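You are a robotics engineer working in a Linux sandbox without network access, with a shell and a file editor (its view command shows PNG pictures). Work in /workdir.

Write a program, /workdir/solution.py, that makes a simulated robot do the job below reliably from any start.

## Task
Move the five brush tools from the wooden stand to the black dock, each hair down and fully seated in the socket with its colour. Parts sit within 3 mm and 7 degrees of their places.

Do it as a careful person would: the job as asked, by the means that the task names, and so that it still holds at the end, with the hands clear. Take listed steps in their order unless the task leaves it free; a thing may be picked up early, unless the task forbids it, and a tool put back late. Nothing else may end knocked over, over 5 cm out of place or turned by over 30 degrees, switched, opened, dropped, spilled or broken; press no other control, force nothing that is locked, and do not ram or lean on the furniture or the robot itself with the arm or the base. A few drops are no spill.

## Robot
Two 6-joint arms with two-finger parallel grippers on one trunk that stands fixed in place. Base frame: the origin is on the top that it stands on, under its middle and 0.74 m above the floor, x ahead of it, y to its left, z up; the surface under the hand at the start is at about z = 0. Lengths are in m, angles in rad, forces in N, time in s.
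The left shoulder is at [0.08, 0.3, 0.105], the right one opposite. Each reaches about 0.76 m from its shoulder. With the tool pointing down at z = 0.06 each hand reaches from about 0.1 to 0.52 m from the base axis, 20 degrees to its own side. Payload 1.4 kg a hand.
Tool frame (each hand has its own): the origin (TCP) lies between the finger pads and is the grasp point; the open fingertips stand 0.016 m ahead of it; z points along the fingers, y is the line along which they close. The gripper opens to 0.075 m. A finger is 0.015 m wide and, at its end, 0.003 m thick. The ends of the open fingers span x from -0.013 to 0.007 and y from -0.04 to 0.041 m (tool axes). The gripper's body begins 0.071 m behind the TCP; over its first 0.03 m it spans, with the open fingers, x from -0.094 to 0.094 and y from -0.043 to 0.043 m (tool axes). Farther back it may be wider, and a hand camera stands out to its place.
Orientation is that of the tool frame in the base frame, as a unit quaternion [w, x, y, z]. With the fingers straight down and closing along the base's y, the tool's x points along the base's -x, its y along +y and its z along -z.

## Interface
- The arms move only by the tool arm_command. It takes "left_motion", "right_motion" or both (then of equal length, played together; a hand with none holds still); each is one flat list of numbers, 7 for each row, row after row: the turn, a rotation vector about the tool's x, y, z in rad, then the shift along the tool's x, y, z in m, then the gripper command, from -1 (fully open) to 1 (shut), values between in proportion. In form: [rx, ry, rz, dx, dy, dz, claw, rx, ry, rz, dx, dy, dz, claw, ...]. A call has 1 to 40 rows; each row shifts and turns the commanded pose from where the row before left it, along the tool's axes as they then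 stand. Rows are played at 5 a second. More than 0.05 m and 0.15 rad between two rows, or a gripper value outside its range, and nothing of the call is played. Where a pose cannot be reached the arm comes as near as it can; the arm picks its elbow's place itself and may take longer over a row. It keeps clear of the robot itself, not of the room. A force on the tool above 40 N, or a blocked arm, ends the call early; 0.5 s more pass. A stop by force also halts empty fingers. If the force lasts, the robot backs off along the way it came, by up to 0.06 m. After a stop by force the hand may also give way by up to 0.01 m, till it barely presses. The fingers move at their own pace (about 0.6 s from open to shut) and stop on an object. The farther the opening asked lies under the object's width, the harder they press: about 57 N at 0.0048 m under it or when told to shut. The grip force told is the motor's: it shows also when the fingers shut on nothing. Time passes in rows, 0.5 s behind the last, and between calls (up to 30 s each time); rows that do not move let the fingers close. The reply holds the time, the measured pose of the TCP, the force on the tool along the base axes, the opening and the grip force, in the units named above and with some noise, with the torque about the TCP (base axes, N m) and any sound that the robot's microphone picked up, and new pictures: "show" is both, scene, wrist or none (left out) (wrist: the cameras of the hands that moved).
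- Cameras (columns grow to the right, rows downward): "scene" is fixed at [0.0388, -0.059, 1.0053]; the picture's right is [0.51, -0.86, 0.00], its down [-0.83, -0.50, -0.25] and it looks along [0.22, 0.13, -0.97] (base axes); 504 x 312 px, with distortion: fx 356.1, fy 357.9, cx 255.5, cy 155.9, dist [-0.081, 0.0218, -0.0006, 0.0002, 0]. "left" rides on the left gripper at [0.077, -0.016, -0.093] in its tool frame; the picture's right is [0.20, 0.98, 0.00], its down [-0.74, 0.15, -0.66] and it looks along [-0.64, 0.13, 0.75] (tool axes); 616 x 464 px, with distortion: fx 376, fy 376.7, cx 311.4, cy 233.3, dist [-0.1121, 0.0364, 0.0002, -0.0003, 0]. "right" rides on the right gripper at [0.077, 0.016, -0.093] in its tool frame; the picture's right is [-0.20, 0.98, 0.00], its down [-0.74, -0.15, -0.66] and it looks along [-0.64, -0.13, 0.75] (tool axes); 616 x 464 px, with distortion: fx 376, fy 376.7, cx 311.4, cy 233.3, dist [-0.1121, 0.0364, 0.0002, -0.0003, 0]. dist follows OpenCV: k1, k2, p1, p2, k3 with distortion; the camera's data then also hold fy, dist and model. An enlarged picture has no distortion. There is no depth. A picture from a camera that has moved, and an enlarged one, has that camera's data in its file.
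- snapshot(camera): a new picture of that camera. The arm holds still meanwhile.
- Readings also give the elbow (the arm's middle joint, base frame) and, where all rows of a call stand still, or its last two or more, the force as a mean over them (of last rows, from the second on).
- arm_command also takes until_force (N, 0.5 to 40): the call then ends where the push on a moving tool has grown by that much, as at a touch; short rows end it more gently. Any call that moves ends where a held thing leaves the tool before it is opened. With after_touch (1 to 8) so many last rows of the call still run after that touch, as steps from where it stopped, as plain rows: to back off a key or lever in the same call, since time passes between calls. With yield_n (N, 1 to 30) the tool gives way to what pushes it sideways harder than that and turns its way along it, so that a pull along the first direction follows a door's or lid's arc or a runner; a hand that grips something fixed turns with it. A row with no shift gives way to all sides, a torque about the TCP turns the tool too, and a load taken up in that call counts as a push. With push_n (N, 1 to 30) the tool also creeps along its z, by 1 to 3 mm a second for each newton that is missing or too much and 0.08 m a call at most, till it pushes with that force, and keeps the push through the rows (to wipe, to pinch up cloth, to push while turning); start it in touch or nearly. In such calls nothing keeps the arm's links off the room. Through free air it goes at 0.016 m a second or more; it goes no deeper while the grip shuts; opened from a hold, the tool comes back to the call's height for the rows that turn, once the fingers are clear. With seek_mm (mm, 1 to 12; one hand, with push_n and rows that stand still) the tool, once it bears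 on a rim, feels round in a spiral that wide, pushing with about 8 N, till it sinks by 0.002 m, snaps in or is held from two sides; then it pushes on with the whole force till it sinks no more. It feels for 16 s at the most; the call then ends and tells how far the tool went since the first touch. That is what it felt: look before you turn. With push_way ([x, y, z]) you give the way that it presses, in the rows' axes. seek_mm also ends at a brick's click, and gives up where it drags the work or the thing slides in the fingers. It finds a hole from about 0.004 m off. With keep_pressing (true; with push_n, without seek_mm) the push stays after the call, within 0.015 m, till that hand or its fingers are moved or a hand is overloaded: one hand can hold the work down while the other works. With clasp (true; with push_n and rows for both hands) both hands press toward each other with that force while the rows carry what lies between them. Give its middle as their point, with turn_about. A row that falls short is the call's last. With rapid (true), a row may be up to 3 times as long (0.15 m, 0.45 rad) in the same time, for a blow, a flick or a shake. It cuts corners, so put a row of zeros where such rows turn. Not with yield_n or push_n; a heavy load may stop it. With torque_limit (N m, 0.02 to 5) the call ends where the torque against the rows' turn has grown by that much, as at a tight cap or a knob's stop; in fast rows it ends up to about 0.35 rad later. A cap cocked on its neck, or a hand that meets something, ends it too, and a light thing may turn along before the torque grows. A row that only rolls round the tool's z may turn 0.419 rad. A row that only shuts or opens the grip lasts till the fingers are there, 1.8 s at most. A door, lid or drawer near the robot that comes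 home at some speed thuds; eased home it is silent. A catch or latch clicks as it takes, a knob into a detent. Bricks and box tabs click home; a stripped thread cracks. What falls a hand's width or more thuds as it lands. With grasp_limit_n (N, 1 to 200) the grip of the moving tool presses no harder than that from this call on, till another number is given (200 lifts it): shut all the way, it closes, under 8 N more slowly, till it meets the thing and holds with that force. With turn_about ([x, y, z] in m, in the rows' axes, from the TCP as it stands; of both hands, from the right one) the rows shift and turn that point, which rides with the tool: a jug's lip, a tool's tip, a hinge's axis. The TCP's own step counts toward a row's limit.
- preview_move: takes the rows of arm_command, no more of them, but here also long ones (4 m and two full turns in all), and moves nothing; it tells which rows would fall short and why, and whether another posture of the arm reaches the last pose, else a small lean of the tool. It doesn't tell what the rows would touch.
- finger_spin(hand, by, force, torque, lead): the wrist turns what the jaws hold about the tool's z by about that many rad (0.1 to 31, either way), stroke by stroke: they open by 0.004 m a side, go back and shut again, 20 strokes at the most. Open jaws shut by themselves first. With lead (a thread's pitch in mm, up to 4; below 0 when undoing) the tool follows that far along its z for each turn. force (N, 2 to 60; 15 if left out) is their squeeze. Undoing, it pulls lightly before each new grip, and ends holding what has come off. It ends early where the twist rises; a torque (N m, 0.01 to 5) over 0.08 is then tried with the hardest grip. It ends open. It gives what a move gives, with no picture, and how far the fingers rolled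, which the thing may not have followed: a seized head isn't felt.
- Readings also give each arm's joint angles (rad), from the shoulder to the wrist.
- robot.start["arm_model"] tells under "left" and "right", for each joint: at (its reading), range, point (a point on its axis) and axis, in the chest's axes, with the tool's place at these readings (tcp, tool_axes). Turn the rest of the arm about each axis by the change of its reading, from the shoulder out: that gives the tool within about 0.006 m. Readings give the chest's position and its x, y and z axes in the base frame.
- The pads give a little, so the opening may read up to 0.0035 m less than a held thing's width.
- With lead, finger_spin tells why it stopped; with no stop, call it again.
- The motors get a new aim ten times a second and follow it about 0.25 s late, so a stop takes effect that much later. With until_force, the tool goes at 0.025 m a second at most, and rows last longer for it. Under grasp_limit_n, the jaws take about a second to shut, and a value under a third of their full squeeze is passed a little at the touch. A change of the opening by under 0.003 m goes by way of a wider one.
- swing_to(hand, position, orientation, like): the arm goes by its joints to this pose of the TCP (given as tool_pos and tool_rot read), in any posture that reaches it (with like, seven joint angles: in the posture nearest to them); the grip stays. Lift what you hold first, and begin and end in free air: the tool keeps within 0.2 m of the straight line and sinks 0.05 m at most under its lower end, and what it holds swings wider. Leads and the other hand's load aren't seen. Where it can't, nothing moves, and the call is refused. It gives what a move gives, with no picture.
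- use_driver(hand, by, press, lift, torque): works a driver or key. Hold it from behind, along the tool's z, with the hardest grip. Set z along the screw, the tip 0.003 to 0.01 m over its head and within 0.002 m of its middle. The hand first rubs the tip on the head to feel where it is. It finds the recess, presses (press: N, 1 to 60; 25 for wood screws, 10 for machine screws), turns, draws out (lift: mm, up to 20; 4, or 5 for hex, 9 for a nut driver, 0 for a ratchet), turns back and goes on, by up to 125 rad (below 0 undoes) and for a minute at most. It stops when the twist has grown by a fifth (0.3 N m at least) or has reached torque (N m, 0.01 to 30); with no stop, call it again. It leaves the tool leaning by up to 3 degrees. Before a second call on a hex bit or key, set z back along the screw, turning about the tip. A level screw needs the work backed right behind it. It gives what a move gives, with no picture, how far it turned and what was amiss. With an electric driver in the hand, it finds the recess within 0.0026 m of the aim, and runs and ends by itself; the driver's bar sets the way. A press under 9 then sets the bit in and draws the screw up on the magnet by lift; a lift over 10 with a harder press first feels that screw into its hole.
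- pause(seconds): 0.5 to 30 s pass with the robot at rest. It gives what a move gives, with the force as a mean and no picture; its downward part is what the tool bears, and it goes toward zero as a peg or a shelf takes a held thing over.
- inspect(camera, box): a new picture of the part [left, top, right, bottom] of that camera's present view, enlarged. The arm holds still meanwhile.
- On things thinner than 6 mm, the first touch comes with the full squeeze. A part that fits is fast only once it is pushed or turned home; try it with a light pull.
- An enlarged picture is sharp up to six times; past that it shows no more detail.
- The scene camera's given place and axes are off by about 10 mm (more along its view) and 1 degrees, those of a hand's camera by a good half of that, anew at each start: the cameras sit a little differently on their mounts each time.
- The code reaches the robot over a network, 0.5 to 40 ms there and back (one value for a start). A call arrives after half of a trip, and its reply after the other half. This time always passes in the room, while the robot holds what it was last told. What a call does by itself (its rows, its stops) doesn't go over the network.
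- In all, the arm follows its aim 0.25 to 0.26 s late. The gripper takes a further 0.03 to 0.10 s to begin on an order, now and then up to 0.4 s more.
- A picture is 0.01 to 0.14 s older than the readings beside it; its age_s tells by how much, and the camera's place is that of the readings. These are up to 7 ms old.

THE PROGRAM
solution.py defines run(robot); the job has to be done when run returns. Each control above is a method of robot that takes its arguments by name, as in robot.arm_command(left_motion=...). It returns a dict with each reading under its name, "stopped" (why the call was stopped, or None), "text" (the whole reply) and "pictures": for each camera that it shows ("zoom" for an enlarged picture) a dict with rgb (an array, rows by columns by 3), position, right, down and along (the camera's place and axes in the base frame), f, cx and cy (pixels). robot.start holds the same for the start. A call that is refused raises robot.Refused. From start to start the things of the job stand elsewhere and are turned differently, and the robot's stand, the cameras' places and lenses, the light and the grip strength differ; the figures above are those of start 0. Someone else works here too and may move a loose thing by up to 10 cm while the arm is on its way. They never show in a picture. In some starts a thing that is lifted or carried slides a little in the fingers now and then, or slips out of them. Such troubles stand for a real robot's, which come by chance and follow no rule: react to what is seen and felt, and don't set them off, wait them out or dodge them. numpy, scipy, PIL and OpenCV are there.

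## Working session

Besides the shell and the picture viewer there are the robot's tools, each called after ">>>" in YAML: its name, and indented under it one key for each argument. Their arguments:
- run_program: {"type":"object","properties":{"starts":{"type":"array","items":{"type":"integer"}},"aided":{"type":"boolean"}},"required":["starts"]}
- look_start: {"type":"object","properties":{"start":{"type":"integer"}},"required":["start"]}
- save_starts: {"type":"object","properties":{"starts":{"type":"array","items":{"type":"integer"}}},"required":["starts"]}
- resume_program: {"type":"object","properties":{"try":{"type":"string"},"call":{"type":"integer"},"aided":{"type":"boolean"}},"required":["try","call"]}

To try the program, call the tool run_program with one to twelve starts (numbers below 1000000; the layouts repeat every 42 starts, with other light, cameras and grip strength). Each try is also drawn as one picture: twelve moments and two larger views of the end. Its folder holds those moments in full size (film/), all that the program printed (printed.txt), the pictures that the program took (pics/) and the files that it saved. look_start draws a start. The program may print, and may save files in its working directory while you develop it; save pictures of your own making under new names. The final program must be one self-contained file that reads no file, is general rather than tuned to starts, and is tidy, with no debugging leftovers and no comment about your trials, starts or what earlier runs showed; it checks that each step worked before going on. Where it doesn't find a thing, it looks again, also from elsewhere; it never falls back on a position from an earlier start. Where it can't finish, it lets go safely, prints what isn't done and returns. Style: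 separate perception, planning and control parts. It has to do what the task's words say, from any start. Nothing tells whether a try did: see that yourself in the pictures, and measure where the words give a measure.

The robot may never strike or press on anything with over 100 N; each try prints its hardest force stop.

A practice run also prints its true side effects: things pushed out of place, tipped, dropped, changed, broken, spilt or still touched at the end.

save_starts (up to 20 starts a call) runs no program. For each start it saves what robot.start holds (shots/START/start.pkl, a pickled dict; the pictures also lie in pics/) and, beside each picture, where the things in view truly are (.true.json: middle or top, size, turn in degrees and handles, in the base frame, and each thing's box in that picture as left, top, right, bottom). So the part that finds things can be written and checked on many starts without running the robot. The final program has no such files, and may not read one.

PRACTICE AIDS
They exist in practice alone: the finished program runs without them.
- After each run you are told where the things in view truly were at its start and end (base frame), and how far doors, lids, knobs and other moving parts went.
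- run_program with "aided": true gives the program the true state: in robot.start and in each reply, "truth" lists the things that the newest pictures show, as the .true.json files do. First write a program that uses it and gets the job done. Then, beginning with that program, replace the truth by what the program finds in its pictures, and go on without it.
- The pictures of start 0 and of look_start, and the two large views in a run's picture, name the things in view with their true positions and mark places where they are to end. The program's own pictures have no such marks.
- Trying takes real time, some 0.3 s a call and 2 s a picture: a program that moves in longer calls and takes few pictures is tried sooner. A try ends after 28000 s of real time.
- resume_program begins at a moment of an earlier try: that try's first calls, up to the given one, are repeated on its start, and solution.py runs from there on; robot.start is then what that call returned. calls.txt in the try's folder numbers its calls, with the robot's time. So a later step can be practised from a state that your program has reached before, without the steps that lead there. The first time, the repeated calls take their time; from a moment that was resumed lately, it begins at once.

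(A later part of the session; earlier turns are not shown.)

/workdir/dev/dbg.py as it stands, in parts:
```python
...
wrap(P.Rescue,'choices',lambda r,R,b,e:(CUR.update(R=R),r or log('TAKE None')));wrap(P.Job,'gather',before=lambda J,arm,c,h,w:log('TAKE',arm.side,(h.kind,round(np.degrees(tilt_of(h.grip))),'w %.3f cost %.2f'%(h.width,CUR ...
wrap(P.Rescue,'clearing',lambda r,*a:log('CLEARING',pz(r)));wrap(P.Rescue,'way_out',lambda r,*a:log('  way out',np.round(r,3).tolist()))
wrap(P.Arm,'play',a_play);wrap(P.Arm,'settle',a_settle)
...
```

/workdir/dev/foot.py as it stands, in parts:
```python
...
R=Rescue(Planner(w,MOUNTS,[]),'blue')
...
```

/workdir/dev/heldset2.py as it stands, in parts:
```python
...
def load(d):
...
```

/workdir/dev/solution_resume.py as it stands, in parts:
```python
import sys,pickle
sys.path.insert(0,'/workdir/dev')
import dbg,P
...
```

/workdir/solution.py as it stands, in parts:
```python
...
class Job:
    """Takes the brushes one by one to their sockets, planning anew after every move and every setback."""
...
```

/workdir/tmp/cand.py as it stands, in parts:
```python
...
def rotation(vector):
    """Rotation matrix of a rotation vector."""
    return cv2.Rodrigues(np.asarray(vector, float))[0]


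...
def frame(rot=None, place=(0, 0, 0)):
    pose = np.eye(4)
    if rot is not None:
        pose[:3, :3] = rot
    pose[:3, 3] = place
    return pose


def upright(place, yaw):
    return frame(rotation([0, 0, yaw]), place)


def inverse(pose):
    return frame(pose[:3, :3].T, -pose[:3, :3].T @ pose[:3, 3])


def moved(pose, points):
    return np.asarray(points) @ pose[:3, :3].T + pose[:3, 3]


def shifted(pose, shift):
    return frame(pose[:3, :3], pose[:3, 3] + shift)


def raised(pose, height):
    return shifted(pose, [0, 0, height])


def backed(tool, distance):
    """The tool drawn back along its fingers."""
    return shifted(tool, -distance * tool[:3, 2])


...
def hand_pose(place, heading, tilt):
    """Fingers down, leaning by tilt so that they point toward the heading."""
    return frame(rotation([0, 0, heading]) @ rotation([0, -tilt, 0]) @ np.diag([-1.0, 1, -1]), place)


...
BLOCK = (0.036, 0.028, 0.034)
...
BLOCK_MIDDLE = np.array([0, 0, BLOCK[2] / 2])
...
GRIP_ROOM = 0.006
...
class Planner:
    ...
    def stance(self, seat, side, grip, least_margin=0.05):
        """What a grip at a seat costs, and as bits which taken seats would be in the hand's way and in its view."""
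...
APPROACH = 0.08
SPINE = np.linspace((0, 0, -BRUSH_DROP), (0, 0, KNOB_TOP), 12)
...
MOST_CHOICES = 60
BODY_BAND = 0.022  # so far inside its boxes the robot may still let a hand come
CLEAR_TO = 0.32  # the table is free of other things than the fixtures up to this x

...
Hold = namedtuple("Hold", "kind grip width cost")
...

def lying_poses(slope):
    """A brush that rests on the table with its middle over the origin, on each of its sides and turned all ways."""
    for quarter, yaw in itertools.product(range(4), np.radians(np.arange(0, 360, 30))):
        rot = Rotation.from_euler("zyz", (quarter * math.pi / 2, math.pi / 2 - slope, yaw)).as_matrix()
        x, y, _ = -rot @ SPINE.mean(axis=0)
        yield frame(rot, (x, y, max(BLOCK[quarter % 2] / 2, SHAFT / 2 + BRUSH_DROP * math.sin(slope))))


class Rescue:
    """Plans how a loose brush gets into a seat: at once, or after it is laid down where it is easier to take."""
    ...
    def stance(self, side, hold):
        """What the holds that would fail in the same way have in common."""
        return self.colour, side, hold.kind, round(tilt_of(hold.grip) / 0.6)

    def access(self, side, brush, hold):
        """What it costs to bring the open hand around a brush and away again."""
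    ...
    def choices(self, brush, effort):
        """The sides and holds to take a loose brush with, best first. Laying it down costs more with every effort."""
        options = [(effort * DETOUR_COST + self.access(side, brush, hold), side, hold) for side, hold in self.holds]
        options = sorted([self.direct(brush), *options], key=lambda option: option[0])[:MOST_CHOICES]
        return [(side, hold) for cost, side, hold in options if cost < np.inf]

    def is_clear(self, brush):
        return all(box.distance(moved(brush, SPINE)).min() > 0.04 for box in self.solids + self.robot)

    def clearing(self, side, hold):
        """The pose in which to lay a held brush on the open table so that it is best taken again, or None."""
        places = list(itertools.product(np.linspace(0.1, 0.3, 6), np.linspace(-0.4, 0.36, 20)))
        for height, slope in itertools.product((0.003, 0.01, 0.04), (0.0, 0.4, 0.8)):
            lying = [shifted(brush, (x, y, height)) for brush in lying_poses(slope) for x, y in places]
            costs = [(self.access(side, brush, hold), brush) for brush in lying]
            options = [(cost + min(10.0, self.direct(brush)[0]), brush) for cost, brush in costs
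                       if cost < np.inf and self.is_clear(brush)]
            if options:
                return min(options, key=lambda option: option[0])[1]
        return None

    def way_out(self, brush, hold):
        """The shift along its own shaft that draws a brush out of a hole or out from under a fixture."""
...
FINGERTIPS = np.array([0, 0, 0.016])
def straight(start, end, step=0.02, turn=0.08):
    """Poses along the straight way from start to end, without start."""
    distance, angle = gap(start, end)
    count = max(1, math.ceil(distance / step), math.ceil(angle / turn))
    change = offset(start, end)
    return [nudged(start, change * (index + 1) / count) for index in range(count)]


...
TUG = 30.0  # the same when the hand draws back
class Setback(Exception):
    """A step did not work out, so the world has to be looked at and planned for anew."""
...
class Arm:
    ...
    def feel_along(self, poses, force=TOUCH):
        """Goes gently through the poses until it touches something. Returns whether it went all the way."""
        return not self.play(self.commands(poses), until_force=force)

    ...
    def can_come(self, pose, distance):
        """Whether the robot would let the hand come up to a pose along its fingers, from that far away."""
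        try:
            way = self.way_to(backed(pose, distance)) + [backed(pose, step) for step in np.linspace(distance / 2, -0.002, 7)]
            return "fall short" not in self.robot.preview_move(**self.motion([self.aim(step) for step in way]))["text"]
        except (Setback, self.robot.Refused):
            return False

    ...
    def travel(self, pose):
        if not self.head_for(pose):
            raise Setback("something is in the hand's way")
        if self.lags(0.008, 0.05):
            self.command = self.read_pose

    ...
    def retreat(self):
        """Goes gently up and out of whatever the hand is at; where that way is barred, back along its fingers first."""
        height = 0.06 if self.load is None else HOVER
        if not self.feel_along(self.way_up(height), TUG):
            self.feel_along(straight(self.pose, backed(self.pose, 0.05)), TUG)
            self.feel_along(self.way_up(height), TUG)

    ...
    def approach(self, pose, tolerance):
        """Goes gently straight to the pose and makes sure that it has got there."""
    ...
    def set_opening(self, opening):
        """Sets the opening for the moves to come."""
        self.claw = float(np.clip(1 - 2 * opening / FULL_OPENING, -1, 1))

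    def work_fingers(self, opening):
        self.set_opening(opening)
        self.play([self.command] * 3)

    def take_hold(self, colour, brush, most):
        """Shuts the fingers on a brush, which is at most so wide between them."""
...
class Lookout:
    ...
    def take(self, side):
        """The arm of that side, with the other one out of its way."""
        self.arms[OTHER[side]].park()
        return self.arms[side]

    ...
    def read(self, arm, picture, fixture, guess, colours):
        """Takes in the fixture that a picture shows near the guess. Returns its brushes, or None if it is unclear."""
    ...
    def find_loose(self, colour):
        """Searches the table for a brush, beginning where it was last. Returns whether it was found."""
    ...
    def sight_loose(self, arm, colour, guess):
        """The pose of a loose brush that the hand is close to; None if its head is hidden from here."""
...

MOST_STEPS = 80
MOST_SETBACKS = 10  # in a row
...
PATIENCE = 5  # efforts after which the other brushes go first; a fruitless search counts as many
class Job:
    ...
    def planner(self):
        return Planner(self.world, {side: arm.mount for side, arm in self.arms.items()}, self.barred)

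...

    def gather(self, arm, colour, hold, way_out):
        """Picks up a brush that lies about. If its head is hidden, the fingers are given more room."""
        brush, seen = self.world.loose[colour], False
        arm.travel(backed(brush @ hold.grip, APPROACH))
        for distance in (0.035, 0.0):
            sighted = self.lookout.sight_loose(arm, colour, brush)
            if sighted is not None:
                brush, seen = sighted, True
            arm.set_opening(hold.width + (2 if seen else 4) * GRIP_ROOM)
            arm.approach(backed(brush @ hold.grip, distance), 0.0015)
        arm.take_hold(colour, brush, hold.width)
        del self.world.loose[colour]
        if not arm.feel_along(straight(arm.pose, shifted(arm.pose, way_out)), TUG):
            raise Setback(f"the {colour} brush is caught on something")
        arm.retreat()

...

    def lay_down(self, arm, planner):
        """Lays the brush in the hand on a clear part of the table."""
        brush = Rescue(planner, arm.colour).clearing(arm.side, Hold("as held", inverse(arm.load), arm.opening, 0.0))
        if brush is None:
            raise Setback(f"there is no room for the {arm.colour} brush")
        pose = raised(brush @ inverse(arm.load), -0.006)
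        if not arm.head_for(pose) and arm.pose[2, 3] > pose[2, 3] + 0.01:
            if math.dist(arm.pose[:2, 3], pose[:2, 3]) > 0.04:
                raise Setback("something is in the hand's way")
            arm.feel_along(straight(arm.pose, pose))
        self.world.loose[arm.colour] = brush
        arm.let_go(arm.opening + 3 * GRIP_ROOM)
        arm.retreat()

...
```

View /workdir/runs/064_start6039/film.png

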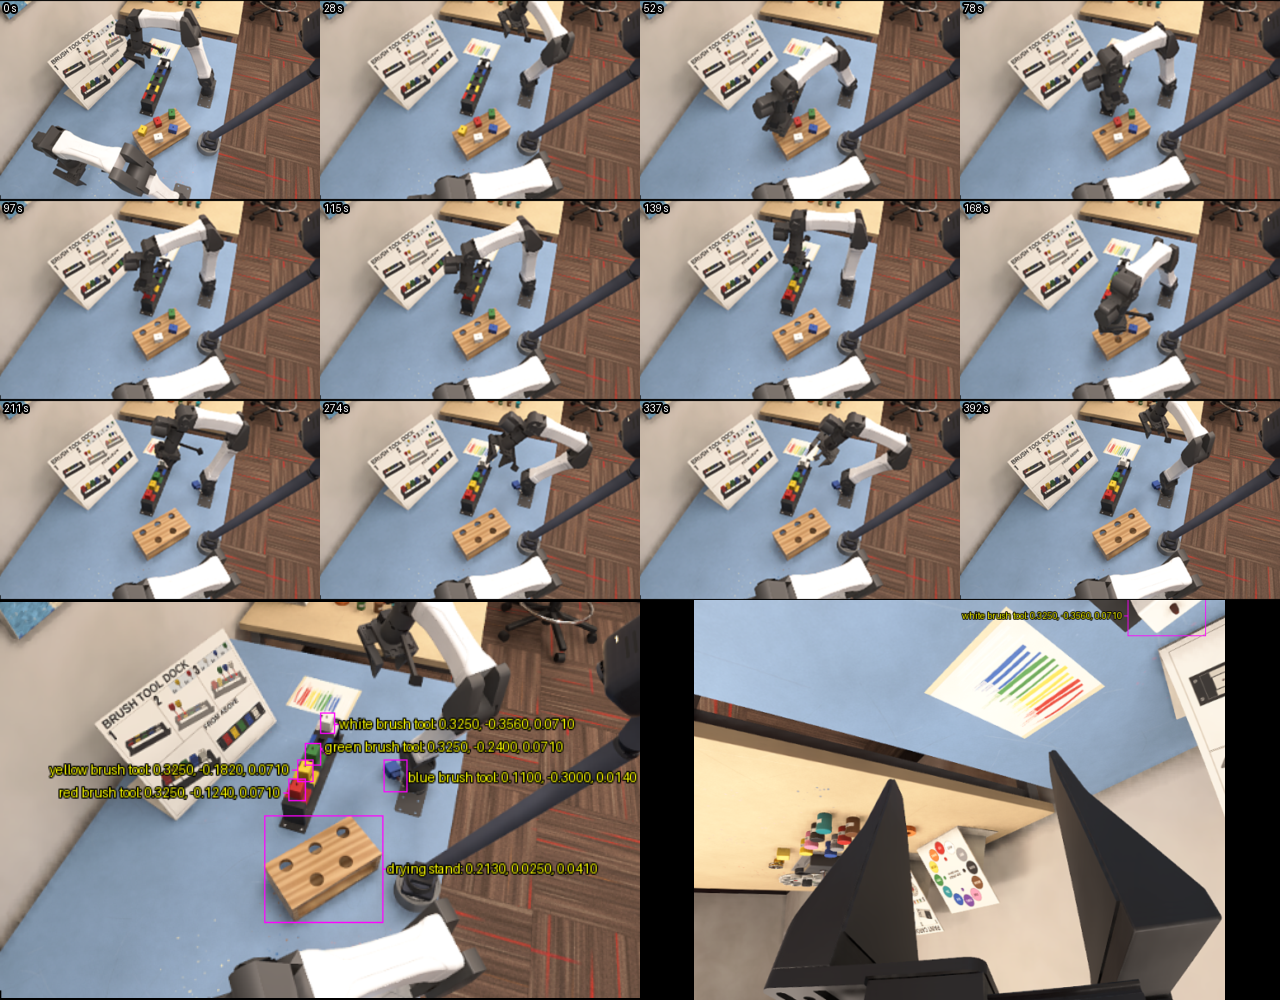

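```bash
cd /workdir; cat dev/ed.py; cat dev/P.py; cat > /tmp/e1.py <<'E'
import sys; sys.path.insert(0,'/workdir/dev')
from ed import *
F='/workdir/src/f_rescue.py'
s=open(F).read()
s=s.replace('''CLEAR_TO = 0.32''','''DRAG = 0.08
CLEAR_TO = 0.32''')
s=s.replace('''def lying_poses(slope):''','''def touches(brush):
    """Ways to set the shut fingertips on top of a loose brush's block."""
    top = moved(brush, BLOCK_MIDDLE) + (0, 0, np.abs(brush[2, :3]) @ BLOCK / 2)
    headings, tilts, rolls = (np.radians(np.arange(*steps)) for steps in ((0, 360, 15), (10, 71, 10), (0, 360, 30)))
    for heading, tilt, roll in itertools.product(headings, tilts, rolls):
        hand = hand_pose(top, heading, tilt) @ upright((0, 0, 0), roll)
        yield Hold("touch", inverse(brush) @ backed(hand, FINGERTIPS[2]), 0.0, 0.0)


def lying_poses(slope):''')
s=s.replace('''    def is_clear(self, brush):
        return all(box.distance(moved(brush, SPINE)).min() > 0.04 for box in self.solids + self.robot)
''','''    def room_around(self, brush):
        return min(box.distance(moved(brush, SPINE)).min() for box in self.solids + self.robot)

    def drags(self, brush):
        """The sides, touches and shifts that draw a brush over the table to where it has more room, best first."""
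        shifts = [rotation([0, 0, heading])[:, 0] * DRAG for heading in np.radians(np.arange(0, 360, 15))]
        rooms = [[self.room_around(shifted(brush, share * shift)) for share in (0, 0.25, 0.5, 1)] for shift in shifts]
        shifts = [(shift, room[-1]) for shift, room in zip(shifts, rooms) if min(room[1:]) > room[0]]
        costs = [(self.access(side, brush, touch), side, touch) for side in self.planner.mounts for touch in touches(brush)]
        for cost, side, touch in sorted(costs, key=lambda option: option[0])[:MOST_CHOICES]:
            rooms = [room * (self.access(side, shifted(brush, shift), touch) < np.inf) for shift, room in shifts]
            if cost < np.inf and max(rooms, default=0) > 0:
                yield side, touch, shifts[np.argmax(rooms)][0]
''')
s=s.replace("self.is_clear(brush)]","self.room_around(brush) > 0.04]")
open(F,'w').write(s)
F='/workdir/src/j_job.py'
s=open(F).read()
a=s.index("    def gather(self");b=s.index("    def lay_down(self")
s=s[:a]+'''    def close_in(self, arm, colour, hold, distances):
        """Brings the hand up to a loose brush and returns that one's pose. If its head is hidden, the fingers get more room."""
        brush, seen = self.world.loose[colour], False
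        arm.travel(backed(brush @ hold.grip, APPROACH))
        for distance in distances:
            sighted = self.lookout.sight_loose(arm, colour, brush)
            if sighted is not None:
                brush, seen = sighted, True
            arm.set_opening(hold.width + (2 if seen else 4) * GRIP_ROOM * (hold.kind != "touch"))
            arm.approach(backed(brush @ hold.grip, distance), 0.0015)
        return brush

    def gather(self, arm, colour, hold, way_out):
        """Picks up a brush that lies about."""
        arm.take_hold(colour, self.close_in(arm, colour, hold, (0.035, 0.0)), hold.width)
        del self.world.loose[colour]
        if not arm.feel_along(straight(arm.pose, shifted(arm.pose, way_out)), TUG):
            raise Setback(f"the {colour} brush is caught on something")
        arm.retreat()

    def drag(self, arm, colour, touch, shift):
        """Presses the fingertips on a brush that lies where no hold is possible, and draws it out."""
        brush = self.close_in(arm, colour, touch, (0.035, 0.012))
        pose = brush @ touch.grip
        arm.feel_along(straight(arm.pose, raised(pose, 0.008)) + straight(raised(pose, 0.008), raised(pose, -0.01), 0.004), PRESS)
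        start = raised(arm.pose, -0.004)
        arm.feel_along([start] + straight(start, shifted(start, shift)), TUG)
        self.world.loose[colour] = shifted(brush, shift)
        arm.retreat()

    def ready(self, rescue, brush, side, hold):
        """The arm of that side, set for a hold on a loose brush; None if the robot would not let it get there."""
        arm = self.lookout.take(side)
        arm.work_fingers(hold.width + 3 * GRIP_ROOM)
        if not arm.can_come(brush @ hold.grip, APPROACH):
            return None
        self.checked, self.stance = False, rescue.stance(side, hold)
        return arm

    def recover(self, colour, planner):
        """Searches for a brush that is in no seat and picks it up, or else draws it to where a hand can get at it."""
        self.efforts[colour] += 1
        self.world.unproven.add(colour)
        if self.lookout.find_loose(colour):
            rescue, brush = Rescue(planner, colour), self.world.loose[colour]
            for side, hold in rescue.choices(brush, self.efforts[colour]):
                if arm := self.ready(rescue, brush, side, hold):
                    return self.gather(arm, colour, hold, rescue.way_out(brush, hold))
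            for side, touch, shift in rescue.drags(brush):
                if arm := self.ready(rescue, brush, side, touch):
                    return self.drag(arm, colour, touch, shift)
        self.efforts[colour] += PATIENCE

'''+s[b:]
s=s.replace('''MOST_STEPS = 80''','''PRESS = 10.0  # the force with which the fingertips meet a brush that they are to drag
MOST_STEPS = 80''')
open(F,'w').write(s)
E
python /tmp/e1.py; cd dev; cat build.py; python build.py /workdir/tmp/cand.py; cat >> foot.py <<'E'
print('drags')
for place in ((0.12,-0.31),(0.09,-0.25),(0.10,-0.36)):
  for yaw in (-41,60):
    rot=Rotation.from_euler("zyz",(0,np.pi/2,np.radians(yaw))).as_matrix()
    b=frame(rot,np.array((*place,BLOCK[0]/2)));t0=time.time()
    L=list(R.drags(b));print(place,yaw,len(L),time.time()-t0)
    for side,h,sh in L[:3]: print('   ',side,np.round((b@h.grip)[:3,2],2),np.round((b@h.grip)[:3,0],2),R.access(side,b,h),np.round(sh,3))
E
python foot.py | sed -n '/drags/,$p'; grep -h -A12 -i "drying" ../shots/6039/pics/000_scene.true.json | head -30
```

```text
def sub(f,a,b):
    f='/workdir/src/'+f;s=open(f).read();assert s.count(a)==1,(f,a,s.count(a));open(f,'w').write(s.replace(a,b))
def between(f,a,b,new):
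    f='/workdir/src/'+f;s=open(f).read();i=s.index(a);j=len(s) if b is None else s.index(b,i+1);open(f,'w').write(s[:i]+new+s[j:])
import glob,pickle,json,sys,time
from scipy.optimize import least_squares
for _f in sorted(glob.glob('/workdir/src/*.py')): exec(compile(open(_f).read(),_f,'exec'))
np.set_printoptions(suppress=True,linewidth=200,precision=2)
def draw(picture,shapes,others=(),scale=2,reach=3,im=None):
    if im is None: im=cv2.resize((np.clip(picture.rgb[:,:,::-1],0,1)**0.8*255).astype(np.uint8),None,fx=scale,fy=scale,interpolation=cv2.INTER_CUBIC)
    for sh in shapes:
        e=expected_edges(picture,sh,others);px=e.pixels
        if not len(px): continue
        d,f=find_edges(picture,e,reach)
        for p,dd,ff in zip(px,d,f):
            c=(0,255,0) if ff and abs(dd)<1.5 else (0,165,255) if ff else (255,0,255)
            cv2.circle(im,tuple(np.int32(((p+0.5)*scale-0.5)*16)),20,c,-1,cv2.LINE_AA,4)
    return im
def tool_of(r,a):
    q=r[a+'_tool_rot'];return frame(Rotation.from_quat([*q[1:],q[0]]).as_matrix(),r[a+'_tool_pos'])
def fmt(s): return str(np.round(np.r_[np.degrees(s[:3]),np.array(s[3:])*1e3],1))
def sheet(path,ims,cols):
    ims=list(ims)
    while len(ims)%cols: ims.append(np.zeros_like(ims[0]))
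    cv2.imwrite(path,np.vstack([np.hstack(ims[r:r+cols]) for r in range(0,len(ims),cols)]))
import glob,sys
parts=[open(f).read().strip('\n') for f in sorted(glob.glob('/workdir/src/*.py'))]
open(sys.argv[1] if len(sys.argv)>1 else '/workdir/solution.py','w').write('\n\n\n'.join(parts)+'\n')
drags
(0.12, -0.31) -41 3 0.5918760299682617
    left [-0.38 -0.66 -0.64] [-0.15  0.73 -0.66] 5.1963599598649655 [0.07 0.04 0.  ]
    left [-0.2  -0.74 -0.64] [-0.75  0.53 -0.38] 9.473901812284446 [0.04 0.07 0.  ]
    left [-0.38 -0.66 -0.64] [ 0.32  0.56 -0.77] 10.166851389204844 [0.06 0.06 0.  ]
(0.12, -0.31) 60 12 0.7152276039123535
    left [-0.38 -0.66 -0.64] [-0.59  0.71 -0.38] 0.8235068868096109 [0.02 0.08 0.  ]
    left [-0.38 -0.66 -0.64] [-0.15  0.73 -0.66] 0.9313181527056775 [0.08 0.02 0.  ]
    left [-0.2  -0.74 -0.64] [-0.97  0.26  0.  ] 1.8469318541693696 [0.04 0.07 0.  ]
(0.09, -0.25) -41 35 1.1224048137664795
    left [-0.   -0.64 -0.77] [-1.  0.  0.] 5.8352637446995095 [0.06 0.06 0.  ]
    left [-0.45 -0.45 -0.77] [-0.88  0.34  0.32] 5.90160419514511 [0.02 0.08 0.  ]
    left [-0.32 -0.56 -0.77] [-0.94  0.1   0.32] 5.909985399266004 [0.06 0.06 0.  ]
(0.09, -0.25) 60 39 1.2662949562072754
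    left [-0.17 -0.62 -0.77] [-0.97  0.26  0.  ] 6.866796481771635 [0.08 0.   0.  ]
    left [-0.35 -0.35 -0.87] [-0.92  0.31  0.25] 6.879971744955301 [0.06 0.06 0.  ]
    left [-0.09 -0.33 -0.94] [ 0.97 -0.26 -0.  ] 7.138791297418985 [ 0.08 -0.02  0.  ]
(0.1, -0.36) -41 0 0.5483393669128418
(0.1, -0.36) 60 0 0.5563478469848633
{"time_s": 0.0, "things": [{"name": "yellow brush tool", "centre": [0.285, 0.063, 0.071], "size": [0.036, 0.028, 0.104], "yaw": -94.0, "tilt": 0, "foot_top_z": [0.019, 0.123], "box": [217, 195, 232, 214]}, {"name": "blue brush tool", "centre": [0.164, 0.015, 0.071], "size": [0.036, 0.028, 0.104], "yaw": -179.0, "tilt": 0, "foot_top_z": [0.019, 0.123], "box": [265, 193, 280, 210]}, {"name": "red brush tool", "centre": [0.238, 0.005, 0.071], "size": [0.036, 0.028, 0.104], "yaw": -49.0, "tilt": 0, "foot_top_z": [0.019, 0.123], "box": [241, 182, 256, 201]}, {"name": "white brush tool", "centre": [0.211, 0.074, 0.071], "size": [0.036, 0.028, 0.104], "yaw": -149.0, "tilt": 0, "foot_top_z": [0.019, 0.123], "box": [242, 207, 257, 224]}, {"name": "green brush tool", "centre": [0.191, -0.054, 0.071], "size": [0.036, 0.028, 0.104], "yaw": -69.0, "tilt": 0, "foot_top_z": [0.019, 0.123], "box": [265, 170, 276, 187]}, {"name": "leaflet", "centre": [0.648, -0.229, 0.133], "size": [0.42, 0.193, 0.265], "yaw": -106.0, "tilt": 0, "foot_top_z": [0.0, 0.265], "box": [74, 20, 214, 172]}, {"name": "drying stand", "centre": [0.213, 0.025, 0.041], "size": [0.23, 0.12, 0.082], "yaw": -129.0, "tilt": 0, "foot_top_z": [0.0, 0.082], "box": [208, 168, 301, 249]}]}
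```

View /workdir/tmp/v2.png

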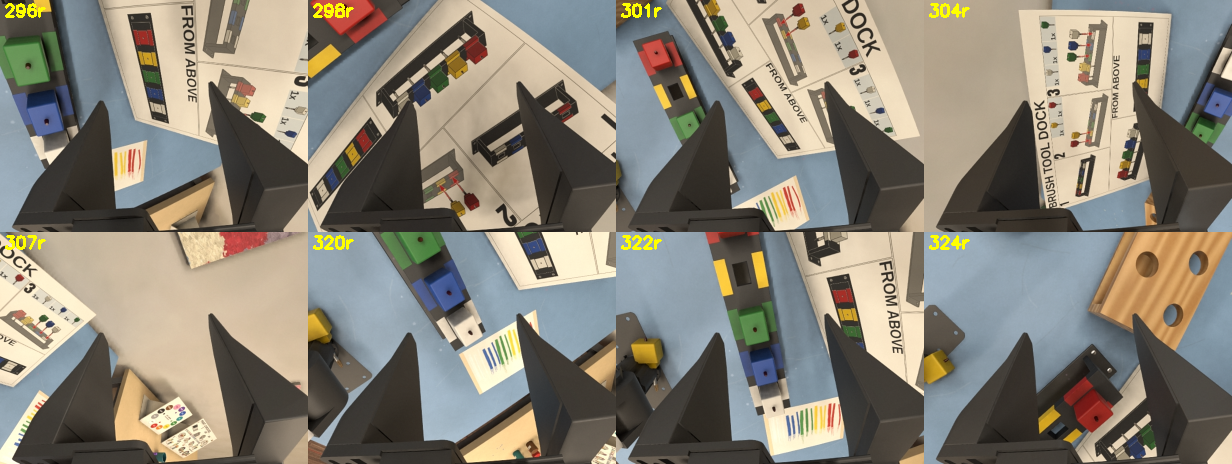

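```bash
cd /workdir; cat > dev/solution_resume.py <<'E'
import sys,pickle
sys.path.insert(0,'/workdir/dev')
import dbg,P
FIRST='/workdir/shots/6039/start.pkl';COLOUR,PLACE='blue',(0.2,-0.3,0)
class Resumed:
    def __init__(s,r):
        first=pickle.load(open(FIRST,'rb'))
        s.r=r;s.start={**first,**r.start,'pictures':first['pictures']}
    def __getattr__(s,n): return getattr(s.r,n)
init=P.Job.__init__
def begin(job,robot):
    init(job,robot);job.world.loose[COLOUR]=P.frame(place=PLACE)
    for arm in job.arms.values(): arm.set_opening(P.FULL_OPENING)
P.Job.__init__=begin
def run(robot): dbg.run(Resumed(robot))
E
sed -i "s/^wrap(P.Rescue,'clearing'/wrap(P.Job,'drag',before=lambda J,arm,c,h,w:log('DRAG',arm.side,np.round((J.world.loose[c]@h.grip)[:3,2],2),np.round(w,3),'cost %.2f'%CUR['R'].access(arm.side,J.world.loose[c],h)))\nwrap(P.Rescue,'clearing'/" dev/dbg.py; cp dev/solution_resume.py solution.py; sed -n 128,150p runs/064_start6039/calls.txt
```

```text
128 203.7 s arm_command
129 205.1 s arm_command
130 207.0 s arm_command
131 210.8 s arm_command
132 211.5 s arm_command
133 213.0 s arm_command
134 216.8 s arm_command
135 225.3 s arm_command
136 226.6 s arm_command
137 226.7 s snapshot
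138 240.5 s arm_command
139 241.2 s arm_command
140 241.2 s snapshot
141 246.5 s arm_command
142 246.5 s snapshot
143 252.3 s arm_command
144 255.2 s arm_command
145 255.2 s snapshot
146 262.2 s arm_command
147 262.2 s snapshot
148 273.9 s arm_command
149 275.9 s arm_command
150 275.9 s snapshot
```

>>> resume_program:
  try: "064_start6039"
  call: 174
  aided: true

```text
start 6039: the program ran to its end; ended at 3309 s after 912 calls; force stops 0; side effects: none; picture: runs/066_start6039/film.png
truly, at the start (base frame, m): yellow brush tool middle [0.285, 0.063, 0.071], turned -94.0 degrees; blue brush tool middle [0.164, 0.015, 0.071], turned -179.0 degrees; red brush tool middle [0.238, 0.005, 0.071], turned -49.0 degrees; white brush tool middle [0.211, 0.074, 0.071], turned -149.0 degrees; green brush tool middle [0.191, -0.054, 0.071], turned -69.0 degrees; leaflet middle [0.648, -0.229, 0.133], turned -106.0 degrees; drying stand middle [0.213, 0.025, 0.041], turned -129.0 degrees
truly, at the end (base frame, m): yellow brush tool middle [0.325, -0.182, 0.071], turned -89.0 degrees; blue brush tool middle [0.11, -0.3, 0.014], turned -139.0 degrees; red brush tool middle [0.325, -0.124, 0.071], turned -90.0 degrees; white brush tool middle [0.325, -0.356, 0.071], turned 90.0 degrees; green brush tool middle [0.325, -0.24, 0.071], turned -90.0 degrees
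Trying again: the stand is not to be found
Trying again: the stand is not to be found
Trying again: the stand is not to be found
Trying again: the stand is not to be found
Trying again: the stand is not to be found
Trying again: the stand is not to be found
Trying again: the stand is not to be found
Trying again: the stand is not to be found
Trying again: the stand is not to be found
Trying again: the stand is not to be found
Not seated in the dock: red, yellow, green, blue, white
real 1840 s setbacks 10
```

```bash
cd /workdir; cp -r src tmp/src_drag_untested; cp tmp/src_064/* src/; cp tmp/solution_064.py solution.py; (cd dev; python build.py /workdir/tmp/cand.py); cmp tmp/cand.py solution.py && cmp solution.py runs/064_start6039/solution.py && echo restored
```

```text
restored
```

>>> run_program:
  starts: [6043,6044,6045,6046,6047,6048,6049,6050]

```text
start 6043: the program ran to its end; ended at 258 s after 136 calls; force stops 0; side effects: none; picture: runs/067_start6043/film.png
truly, at the start (base frame, m): yellow brush tool middle [0.336, 0.282, 0.071], turned -83.0 degrees; blue brush tool middle [0.227, 0.213, 0.071], turned -168.0 degrees; red brush tool middle [0.301, 0.216, 0.071], turned -38.0 degrees; white brush tool middle [0.262, 0.279, 0.071], turned -138.0 degrees; green brush tool middle [0.265, 0.15, 0.071], turned -58.0 degrees; drying stand middle [0.272, 0.231, 0.041], turned -118.0 degrees; leaflet middle [0.57, -0.112, 0.133], turned -100.0 degrees
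truly, at the end (base frame, m): yellow brush tool middle [0.275, -0.082, 0.071], turned -89.0 degrees; blue brush tool middle [0.275, -0.198, 0.071], turned 90.0 degrees; red brush tool middle [0.275, -0.024, 0.071], turned -90.0 degrees; white brush tool middle [0.275, -0.256, 0.071], turned 90.0 degrees; green brush tool middle [0.275, -0.14, 0.071], turned -90.0 degrees; drying stand middle [0.272, 0.231, 0.041], turned -118.0 degrees
All five brushes are seated in their sockets.

start 6044: the program ran to its end; ended at 734 s after 333 calls; force stops 0; side effects: none; picture: runs/067_start6044/film.png
truly, at the start (base frame, m): yellow brush tool middle [0.425, 0.236, 0.071], turned -70.0 degrees; blue brush tool middle [0.334, 0.143, 0.071], turned -155.0 degrees; red brush tool middle [0.406, 0.163, 0.071], turned -25.0 degrees; white brush tool middle [0.353, 0.215, 0.071], turned -125.0 degrees; green brush tool middle [0.387, 0.09, 0.071], turned -45.0 degrees; drying stand middle [0.375, 0.171, 0.041], turned -105.0 degrees; leaflet middle [0.634, -0.164, 0.133], turned -107.0 degrees
truly, at the end (base frame, m): yellow brush tool middle [0.325, -0.132, 0.071], turned -90.0 degrees; blue brush tool middle [0.325, -0.248, 0.071], turned -90.0 degrees; red brush tool middle [0.325, -0.074, 0.071], turned -90.0 degrees; white brush tool middle [0.325, -0.306, 0.071], turned -90.0 degrees; green brush tool middle [0.325, -0.19, 0.071], turned -90.0 degrees; drying stand middle [0.375, 0.171, 0.041], turned -105.0 degrees
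Trying again: the yellow brush has slipped out of the fingers
Trying again: the yellow brush has slipped out of the fingers
All five brushes are seated in their sockets.

start 6045: the program ran to its end; ended at 225 s after 132 calls; force stops 0; side effects: none; picture: runs/067_start6045/film.png
truly, at the start (base frame, m): yellow brush tool middle [0.288, 0.134, 0.071], turned -19.0 degrees; blue brush tool middle [0.303, 0.005, 0.071], turned -104.0 degrees; red brush tool middle [0.332, 0.073, 0.071], turned 26.0 degrees; white brush tool middle [0.259, 0.066, 0.071], turned -74.0 degrees; green brush tool middle [0.377, 0.013, 0.071], turned 6.0 degrees; leaflet middle [0.568, -0.097, 0.133], turned -90.0 degrees; drying stand middle [0.307, 0.054, 0.041], turned -54.0 degrees
truly, at the end (base frame, m): yellow brush tool middle [0.325, -0.232, 0.071], turned -90.0 degrees; blue brush tool middle [0.325, -0.348, 0.071], turned 90.0 degrees; red brush tool middle [0.325, -0.174, 0.071], turned 90.0 degrees; white brush tool middle [0.325, -0.406, 0.071], turned 90.0 degrees; green brush tool middle [0.325, -0.29, 0.071], turned -90.0 degrees; drying stand middle [0.307, 0.054, 0.041], turned -54.0 degrees
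All five brushes are seated in their sockets.

start 6046: the program ran to its end; ended at 232 s after 117 calls; force stops 0; side effects: none; picture: runs/067_start6046/film.png
truly, at the start (base frame, m): yellow brush tool middle [0.367, 0.222, 0.071], turned -54.0 degrees; blue brush tool middle [0.305, 0.108, 0.071], turned -139.0 degrees; red brush tool middle [0.368, 0.147, 0.071], turned -9.0 degrees; white brush tool middle [0.304, 0.183, 0.071], turned -109.0 degrees; green brush tool middle [0.369, 0.072, 0.071], turned -29.0 degrees; drying stand middle [0.336, 0.146, 0.041], turned -89.0 degrees; leaflet middle [0.635, -0.206, 0.133], turned -99.0 degrees
truly, at the end (base frame, m): yellow brush tool middle [0.325, -0.182, 0.071], turned -90.0 degrees; blue brush tool middle [0.325, -0.298, 0.071], turned -90.0 degrees; red brush tool middle [0.325, -0.124, 0.071], turned -90.0 degrees; white brush tool middle [0.325, -0.356, 0.071], turned 91.0 degrees; green brush tool middle [0.325, -0.24, 0.071], turned -90.0 degrees; drying stand middle [0.336, 0.146, 0.041], turned -89.0 degrees
All five brushes are seated in their sockets.

start 6047: the program ran to its end; ended at 227 s after 118 calls; force stops 0; side effects: none; picture: runs/067_start6047/film.png
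truly, at the start (base frame, m): yellow brush tool middle [0.274, 0.163, 0.071], turned -81.0 degrees; blue brush tool middle [0.167, 0.089, 0.071], turned -166.0 degrees; red brush tool middle [0.241, 0.095, 0.071], turned -36.0 degrees; white brush tool middle [0.2, 0.157, 0.071], turned -136.0 degrees; green brush tool middle [0.209, 0.028, 0.071], turned -56.0 degrees; leaflet middle [0.574, -0.115, 0.133], turned -95.0 degrees; drying stand middle [0.212, 0.109, 0.041], turned -116.0 degrees
truly, at the end (base frame, m): yellow brush tool middle [0.325, -0.132, 0.071], turned -90.0 degrees; blue brush tool middle [0.325, -0.248, 0.071], turned 90.0 degrees; red brush tool middle [0.325, -0.074, 0.071], turned -90.0 degrees; white brush tool middle [0.325, -0.306, 0.071], turned 90.0 degrees; green brush tool middle [0.325, -0.19, 0.071], turned -90.0 degrees; drying stand middle [0.212, 0.109, 0.041], turned -116.0 degrees
All five brushes are seated in their sockets.

start 6048: the program ran to its end; ended at 286 s after 152 calls; force stops 0; side effects: none; picture: runs/067_start6048/film.png
truly, at the start (base frame, m): yellow brush tool middle [0.316, 0.299, 0.071], turned -34.0 degrees; blue brush tool middle [0.297, 0.171, 0.071], turned -119.0 degrees; red brush tool middle [0.343, 0.229, 0.071], turned 11.0 degrees; white brush tool middle [0.27, 0.241, 0.071], turned -89.0 degrees; green brush tool middle [0.37, 0.159, 0.071], turned -9.0 degrees; drying stand middle [0.313, 0.217, 0.041], turned -69.0 degrees; leaflet middle [0.581, -0.053, 0.133], turned -95.0 degrees
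truly, at the end (base frame, m): yellow brush tool middle [0.275, -0.082, 0.071], turned -90.0 degrees; blue brush tool middle [0.275, -0.198, 0.071], turned -90.0 degrees; red brush tool middle [0.275, -0.024, 0.071], turned -90.0 degrees; white brush tool middle [0.275, -0.256, 0.071], turned -90.0 degrees; green brush tool middle [0.275, -0.14, 0.071], turned -91.0 degrees; drying stand middle [0.313, 0.217, 0.041], turned -69.0 degrees
All five brushes are seated in their sockets.

start 6049: the program ran to its end; ended at 381 s after 184 calls; force stops 0; side effects: none; picture: runs/067_start6049/film.png
truly, at the start (base frame, m): yellow brush tool middle [0.28, 0.104, 0.071], turned -45.0 degrees; blue brush tool middle [0.235, -0.018, 0.071], turned -130.0 degrees; red brush tool middle [0.292, 0.03, 0.071], turned 0.0 degrees; white brush tool middle [0.223, 0.056, 0.071], turned -100.0 degrees; green brush tool middle [0.305, -0.044, 0.071], turned -20.0 degrees; leaflet middle [0.553, -0.2, 0.133], turned -86.0 degrees; drying stand middle [0.261, 0.024, 0.041], turned -80.0 degrees
truly, at the end (base frame, m): yellow brush tool middle [0.275, -0.232, 0.071], turned -90.0 degrees; blue brush tool middle [0.275, -0.348, 0.071], turned 89.0 degrees; red brush tool middle [0.275, -0.174, 0.071], turned 89.0 degrees; white brush tool middle [0.275, -0.406, 0.071], turned 90.0 degrees; green brush tool middle [0.275, -0.29, 0.071], turned -90.0 degrees; leaflet middle [0.553, -0.2, 0.133], turned -86.0 degrees
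Trying again: the white brush has slipped out of the fingers
All five brushes are seated in their sockets.

start 6050: the program ran to its end; ended at 278 s after 157 calls; force stops 0; side effects: none; picture: runs/067_start6050/film.png
truly, at the start (base frame, m): yellow brush tool middle [0.419, 0.221, 0.071], turned -75.0 degrees; blue brush tool middle [0.321, 0.137, 0.071], turned -160.0 degrees; red brush tool middle [0.394, 0.151, 0.071], turned -30.0 degrees; white brush tool middle [0.347, 0.208, 0.071], turned -130.0 degrees; green brush tool middle [0.369, 0.08, 0.071], turned -50.0 degrees; drying stand middle [0.364, 0.161, 0.041], turned -110.0 degrees; leaflet middle [0.641, -0.069, 0.133], turned -85.0 degrees
truly, at the end (base frame, m): yellow brush tool middle [0.325, -0.132, 0.071], turned -90.0 degrees; blue brush tool middle [0.325, -0.248, 0.071], turned -89.0 degrees; red brush tool middle [0.325, -0.074, 0.071], turned -90.0 degrees; white brush tool middle [0.325, -0.306, 0.071], turned 90.0 degrees; green brush tool middle [0.325, -0.19, 0.071], turned -90.0 degrees; drying stand middle [0.364, 0.161, 0.041], turned -110.0 degrees
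All five brushes are seated in their sockets.
```

```bash
cd /workdir; python - <<'E'
import cv2,numpy as np
ims=[]
for n in range(6043,6051):
    im=cv2.imread(f'runs/067_start{n}/film.png')[600:,:640];im=cv2.resize(im,(480,300),interpolation=cv2.INTER_AREA);cv2.putText(im,str(n),(4,20),0,0.7,(0,0,255),2);ims.append(im)
cv2.imwrite('tmp/v.png',np.vstack([np.hstack(ims[i:i+4]) for i in (0,4)]))
E
cmp solution.py runs/067_start6050/solution.py && echo "final = tested"; grep -nE "open\(|pickle|truth|import " solution.py; grep -E "SURVEY|table|fixture|blocks" runs/066_start6039/dbg.txt | head -24
```

```text
final = tested
3:import contextlib
4:import copy
5:import functools
6:import itertools
7:import math
8:from collections import namedtuple
10:import cv2
11:import numpy as np
12:from scipy.optimize import linear_sum_assignment
13:from scipy.spatial.transform import Rotation
[0 0] SURVEY stand
[3 366]   table 0.03 [0.277, -0.038] 146
[6 377]   table 0.08 [0.274, -0.11] 136
[8 382]   table 0.09 [0.262, -0.098] 136
[10 386]   table 0.03 [0.31, -0.035] 130
[13 398]   table 0.05 [0.184, -0.044] -124
[15 403]   table 0.07 [0.376, -0.287] 92
[18 412]   table 0.04 [0.274, -0.116] 132
[21 420]   table 0.01 [0.247, 0.07] 148
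[24 429]   table 0.08 [0.271, -0.107] 136
[27 440]   table 0.03 [0.244, 0.073] -122
[30 450]   table 0.00 [0.337, -0.32] -50
[33 458]   table 0.03 [0.301, 0.448] 96
[36 467]   table 0.03 [0.433, -0.404] -160
[39 477]   table 0.00 [0.253, 0.322] -72
[42 491]   table 0.08 [0.274, -0.062] 152
[45 508]   table 0.06 [0.274, -0.095] 162
[49 526]   table 0.07 [0.244, -0.098] -52
[54 546]   table 0.06 [0.268, -0.047] -64
[58 560]   table 0.02 [0.487, -0.302] 134
[61 569]   table 0.00 [0.346, 0.415] 56
[64 580]   table 0.02 [0.313, -0.443] -78
[67 588]   table 0.04 [0.136, 0.448] -118
[70 597]   table 0.04 [0.403, -0.224] 130
```

View /workdir/tmp/v.png

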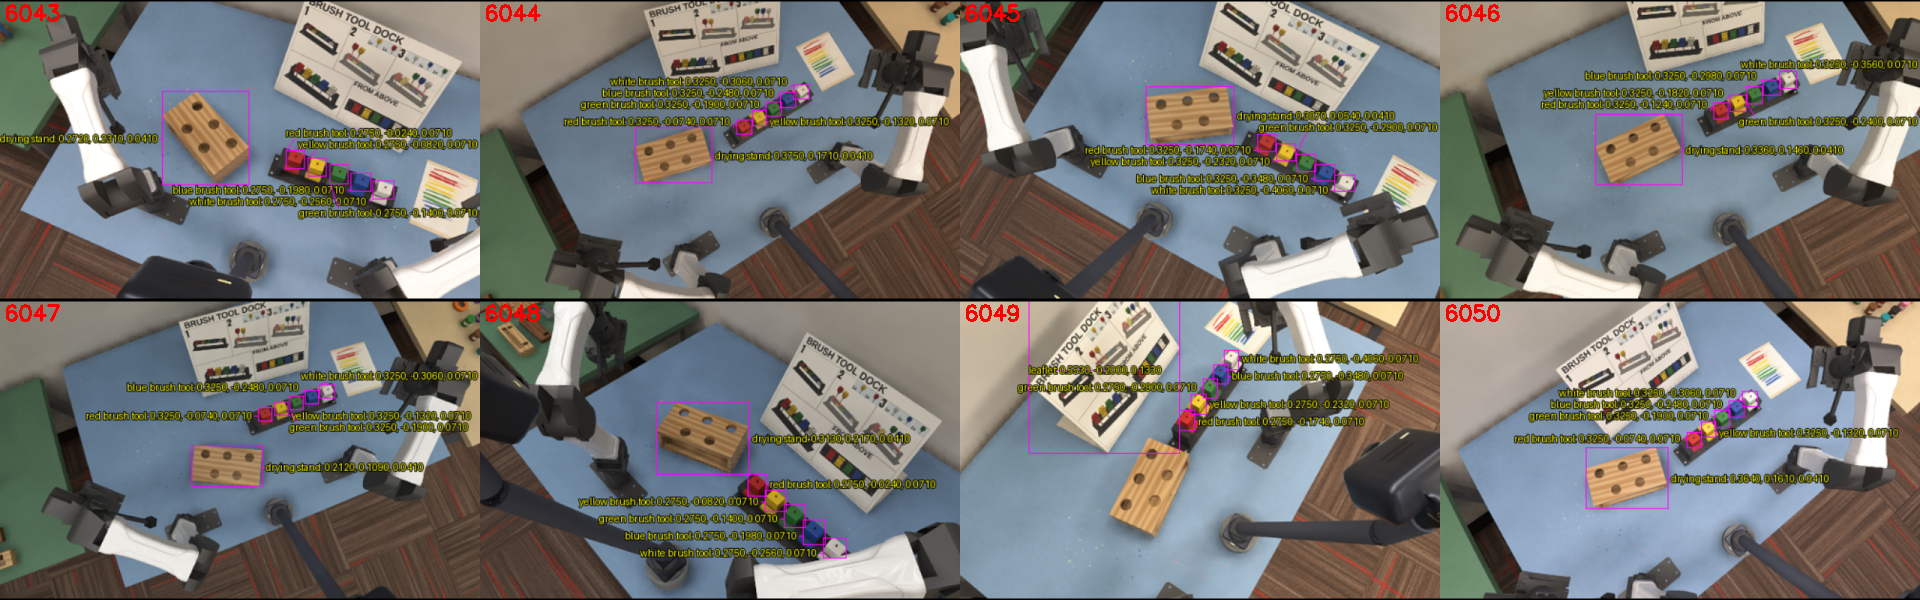

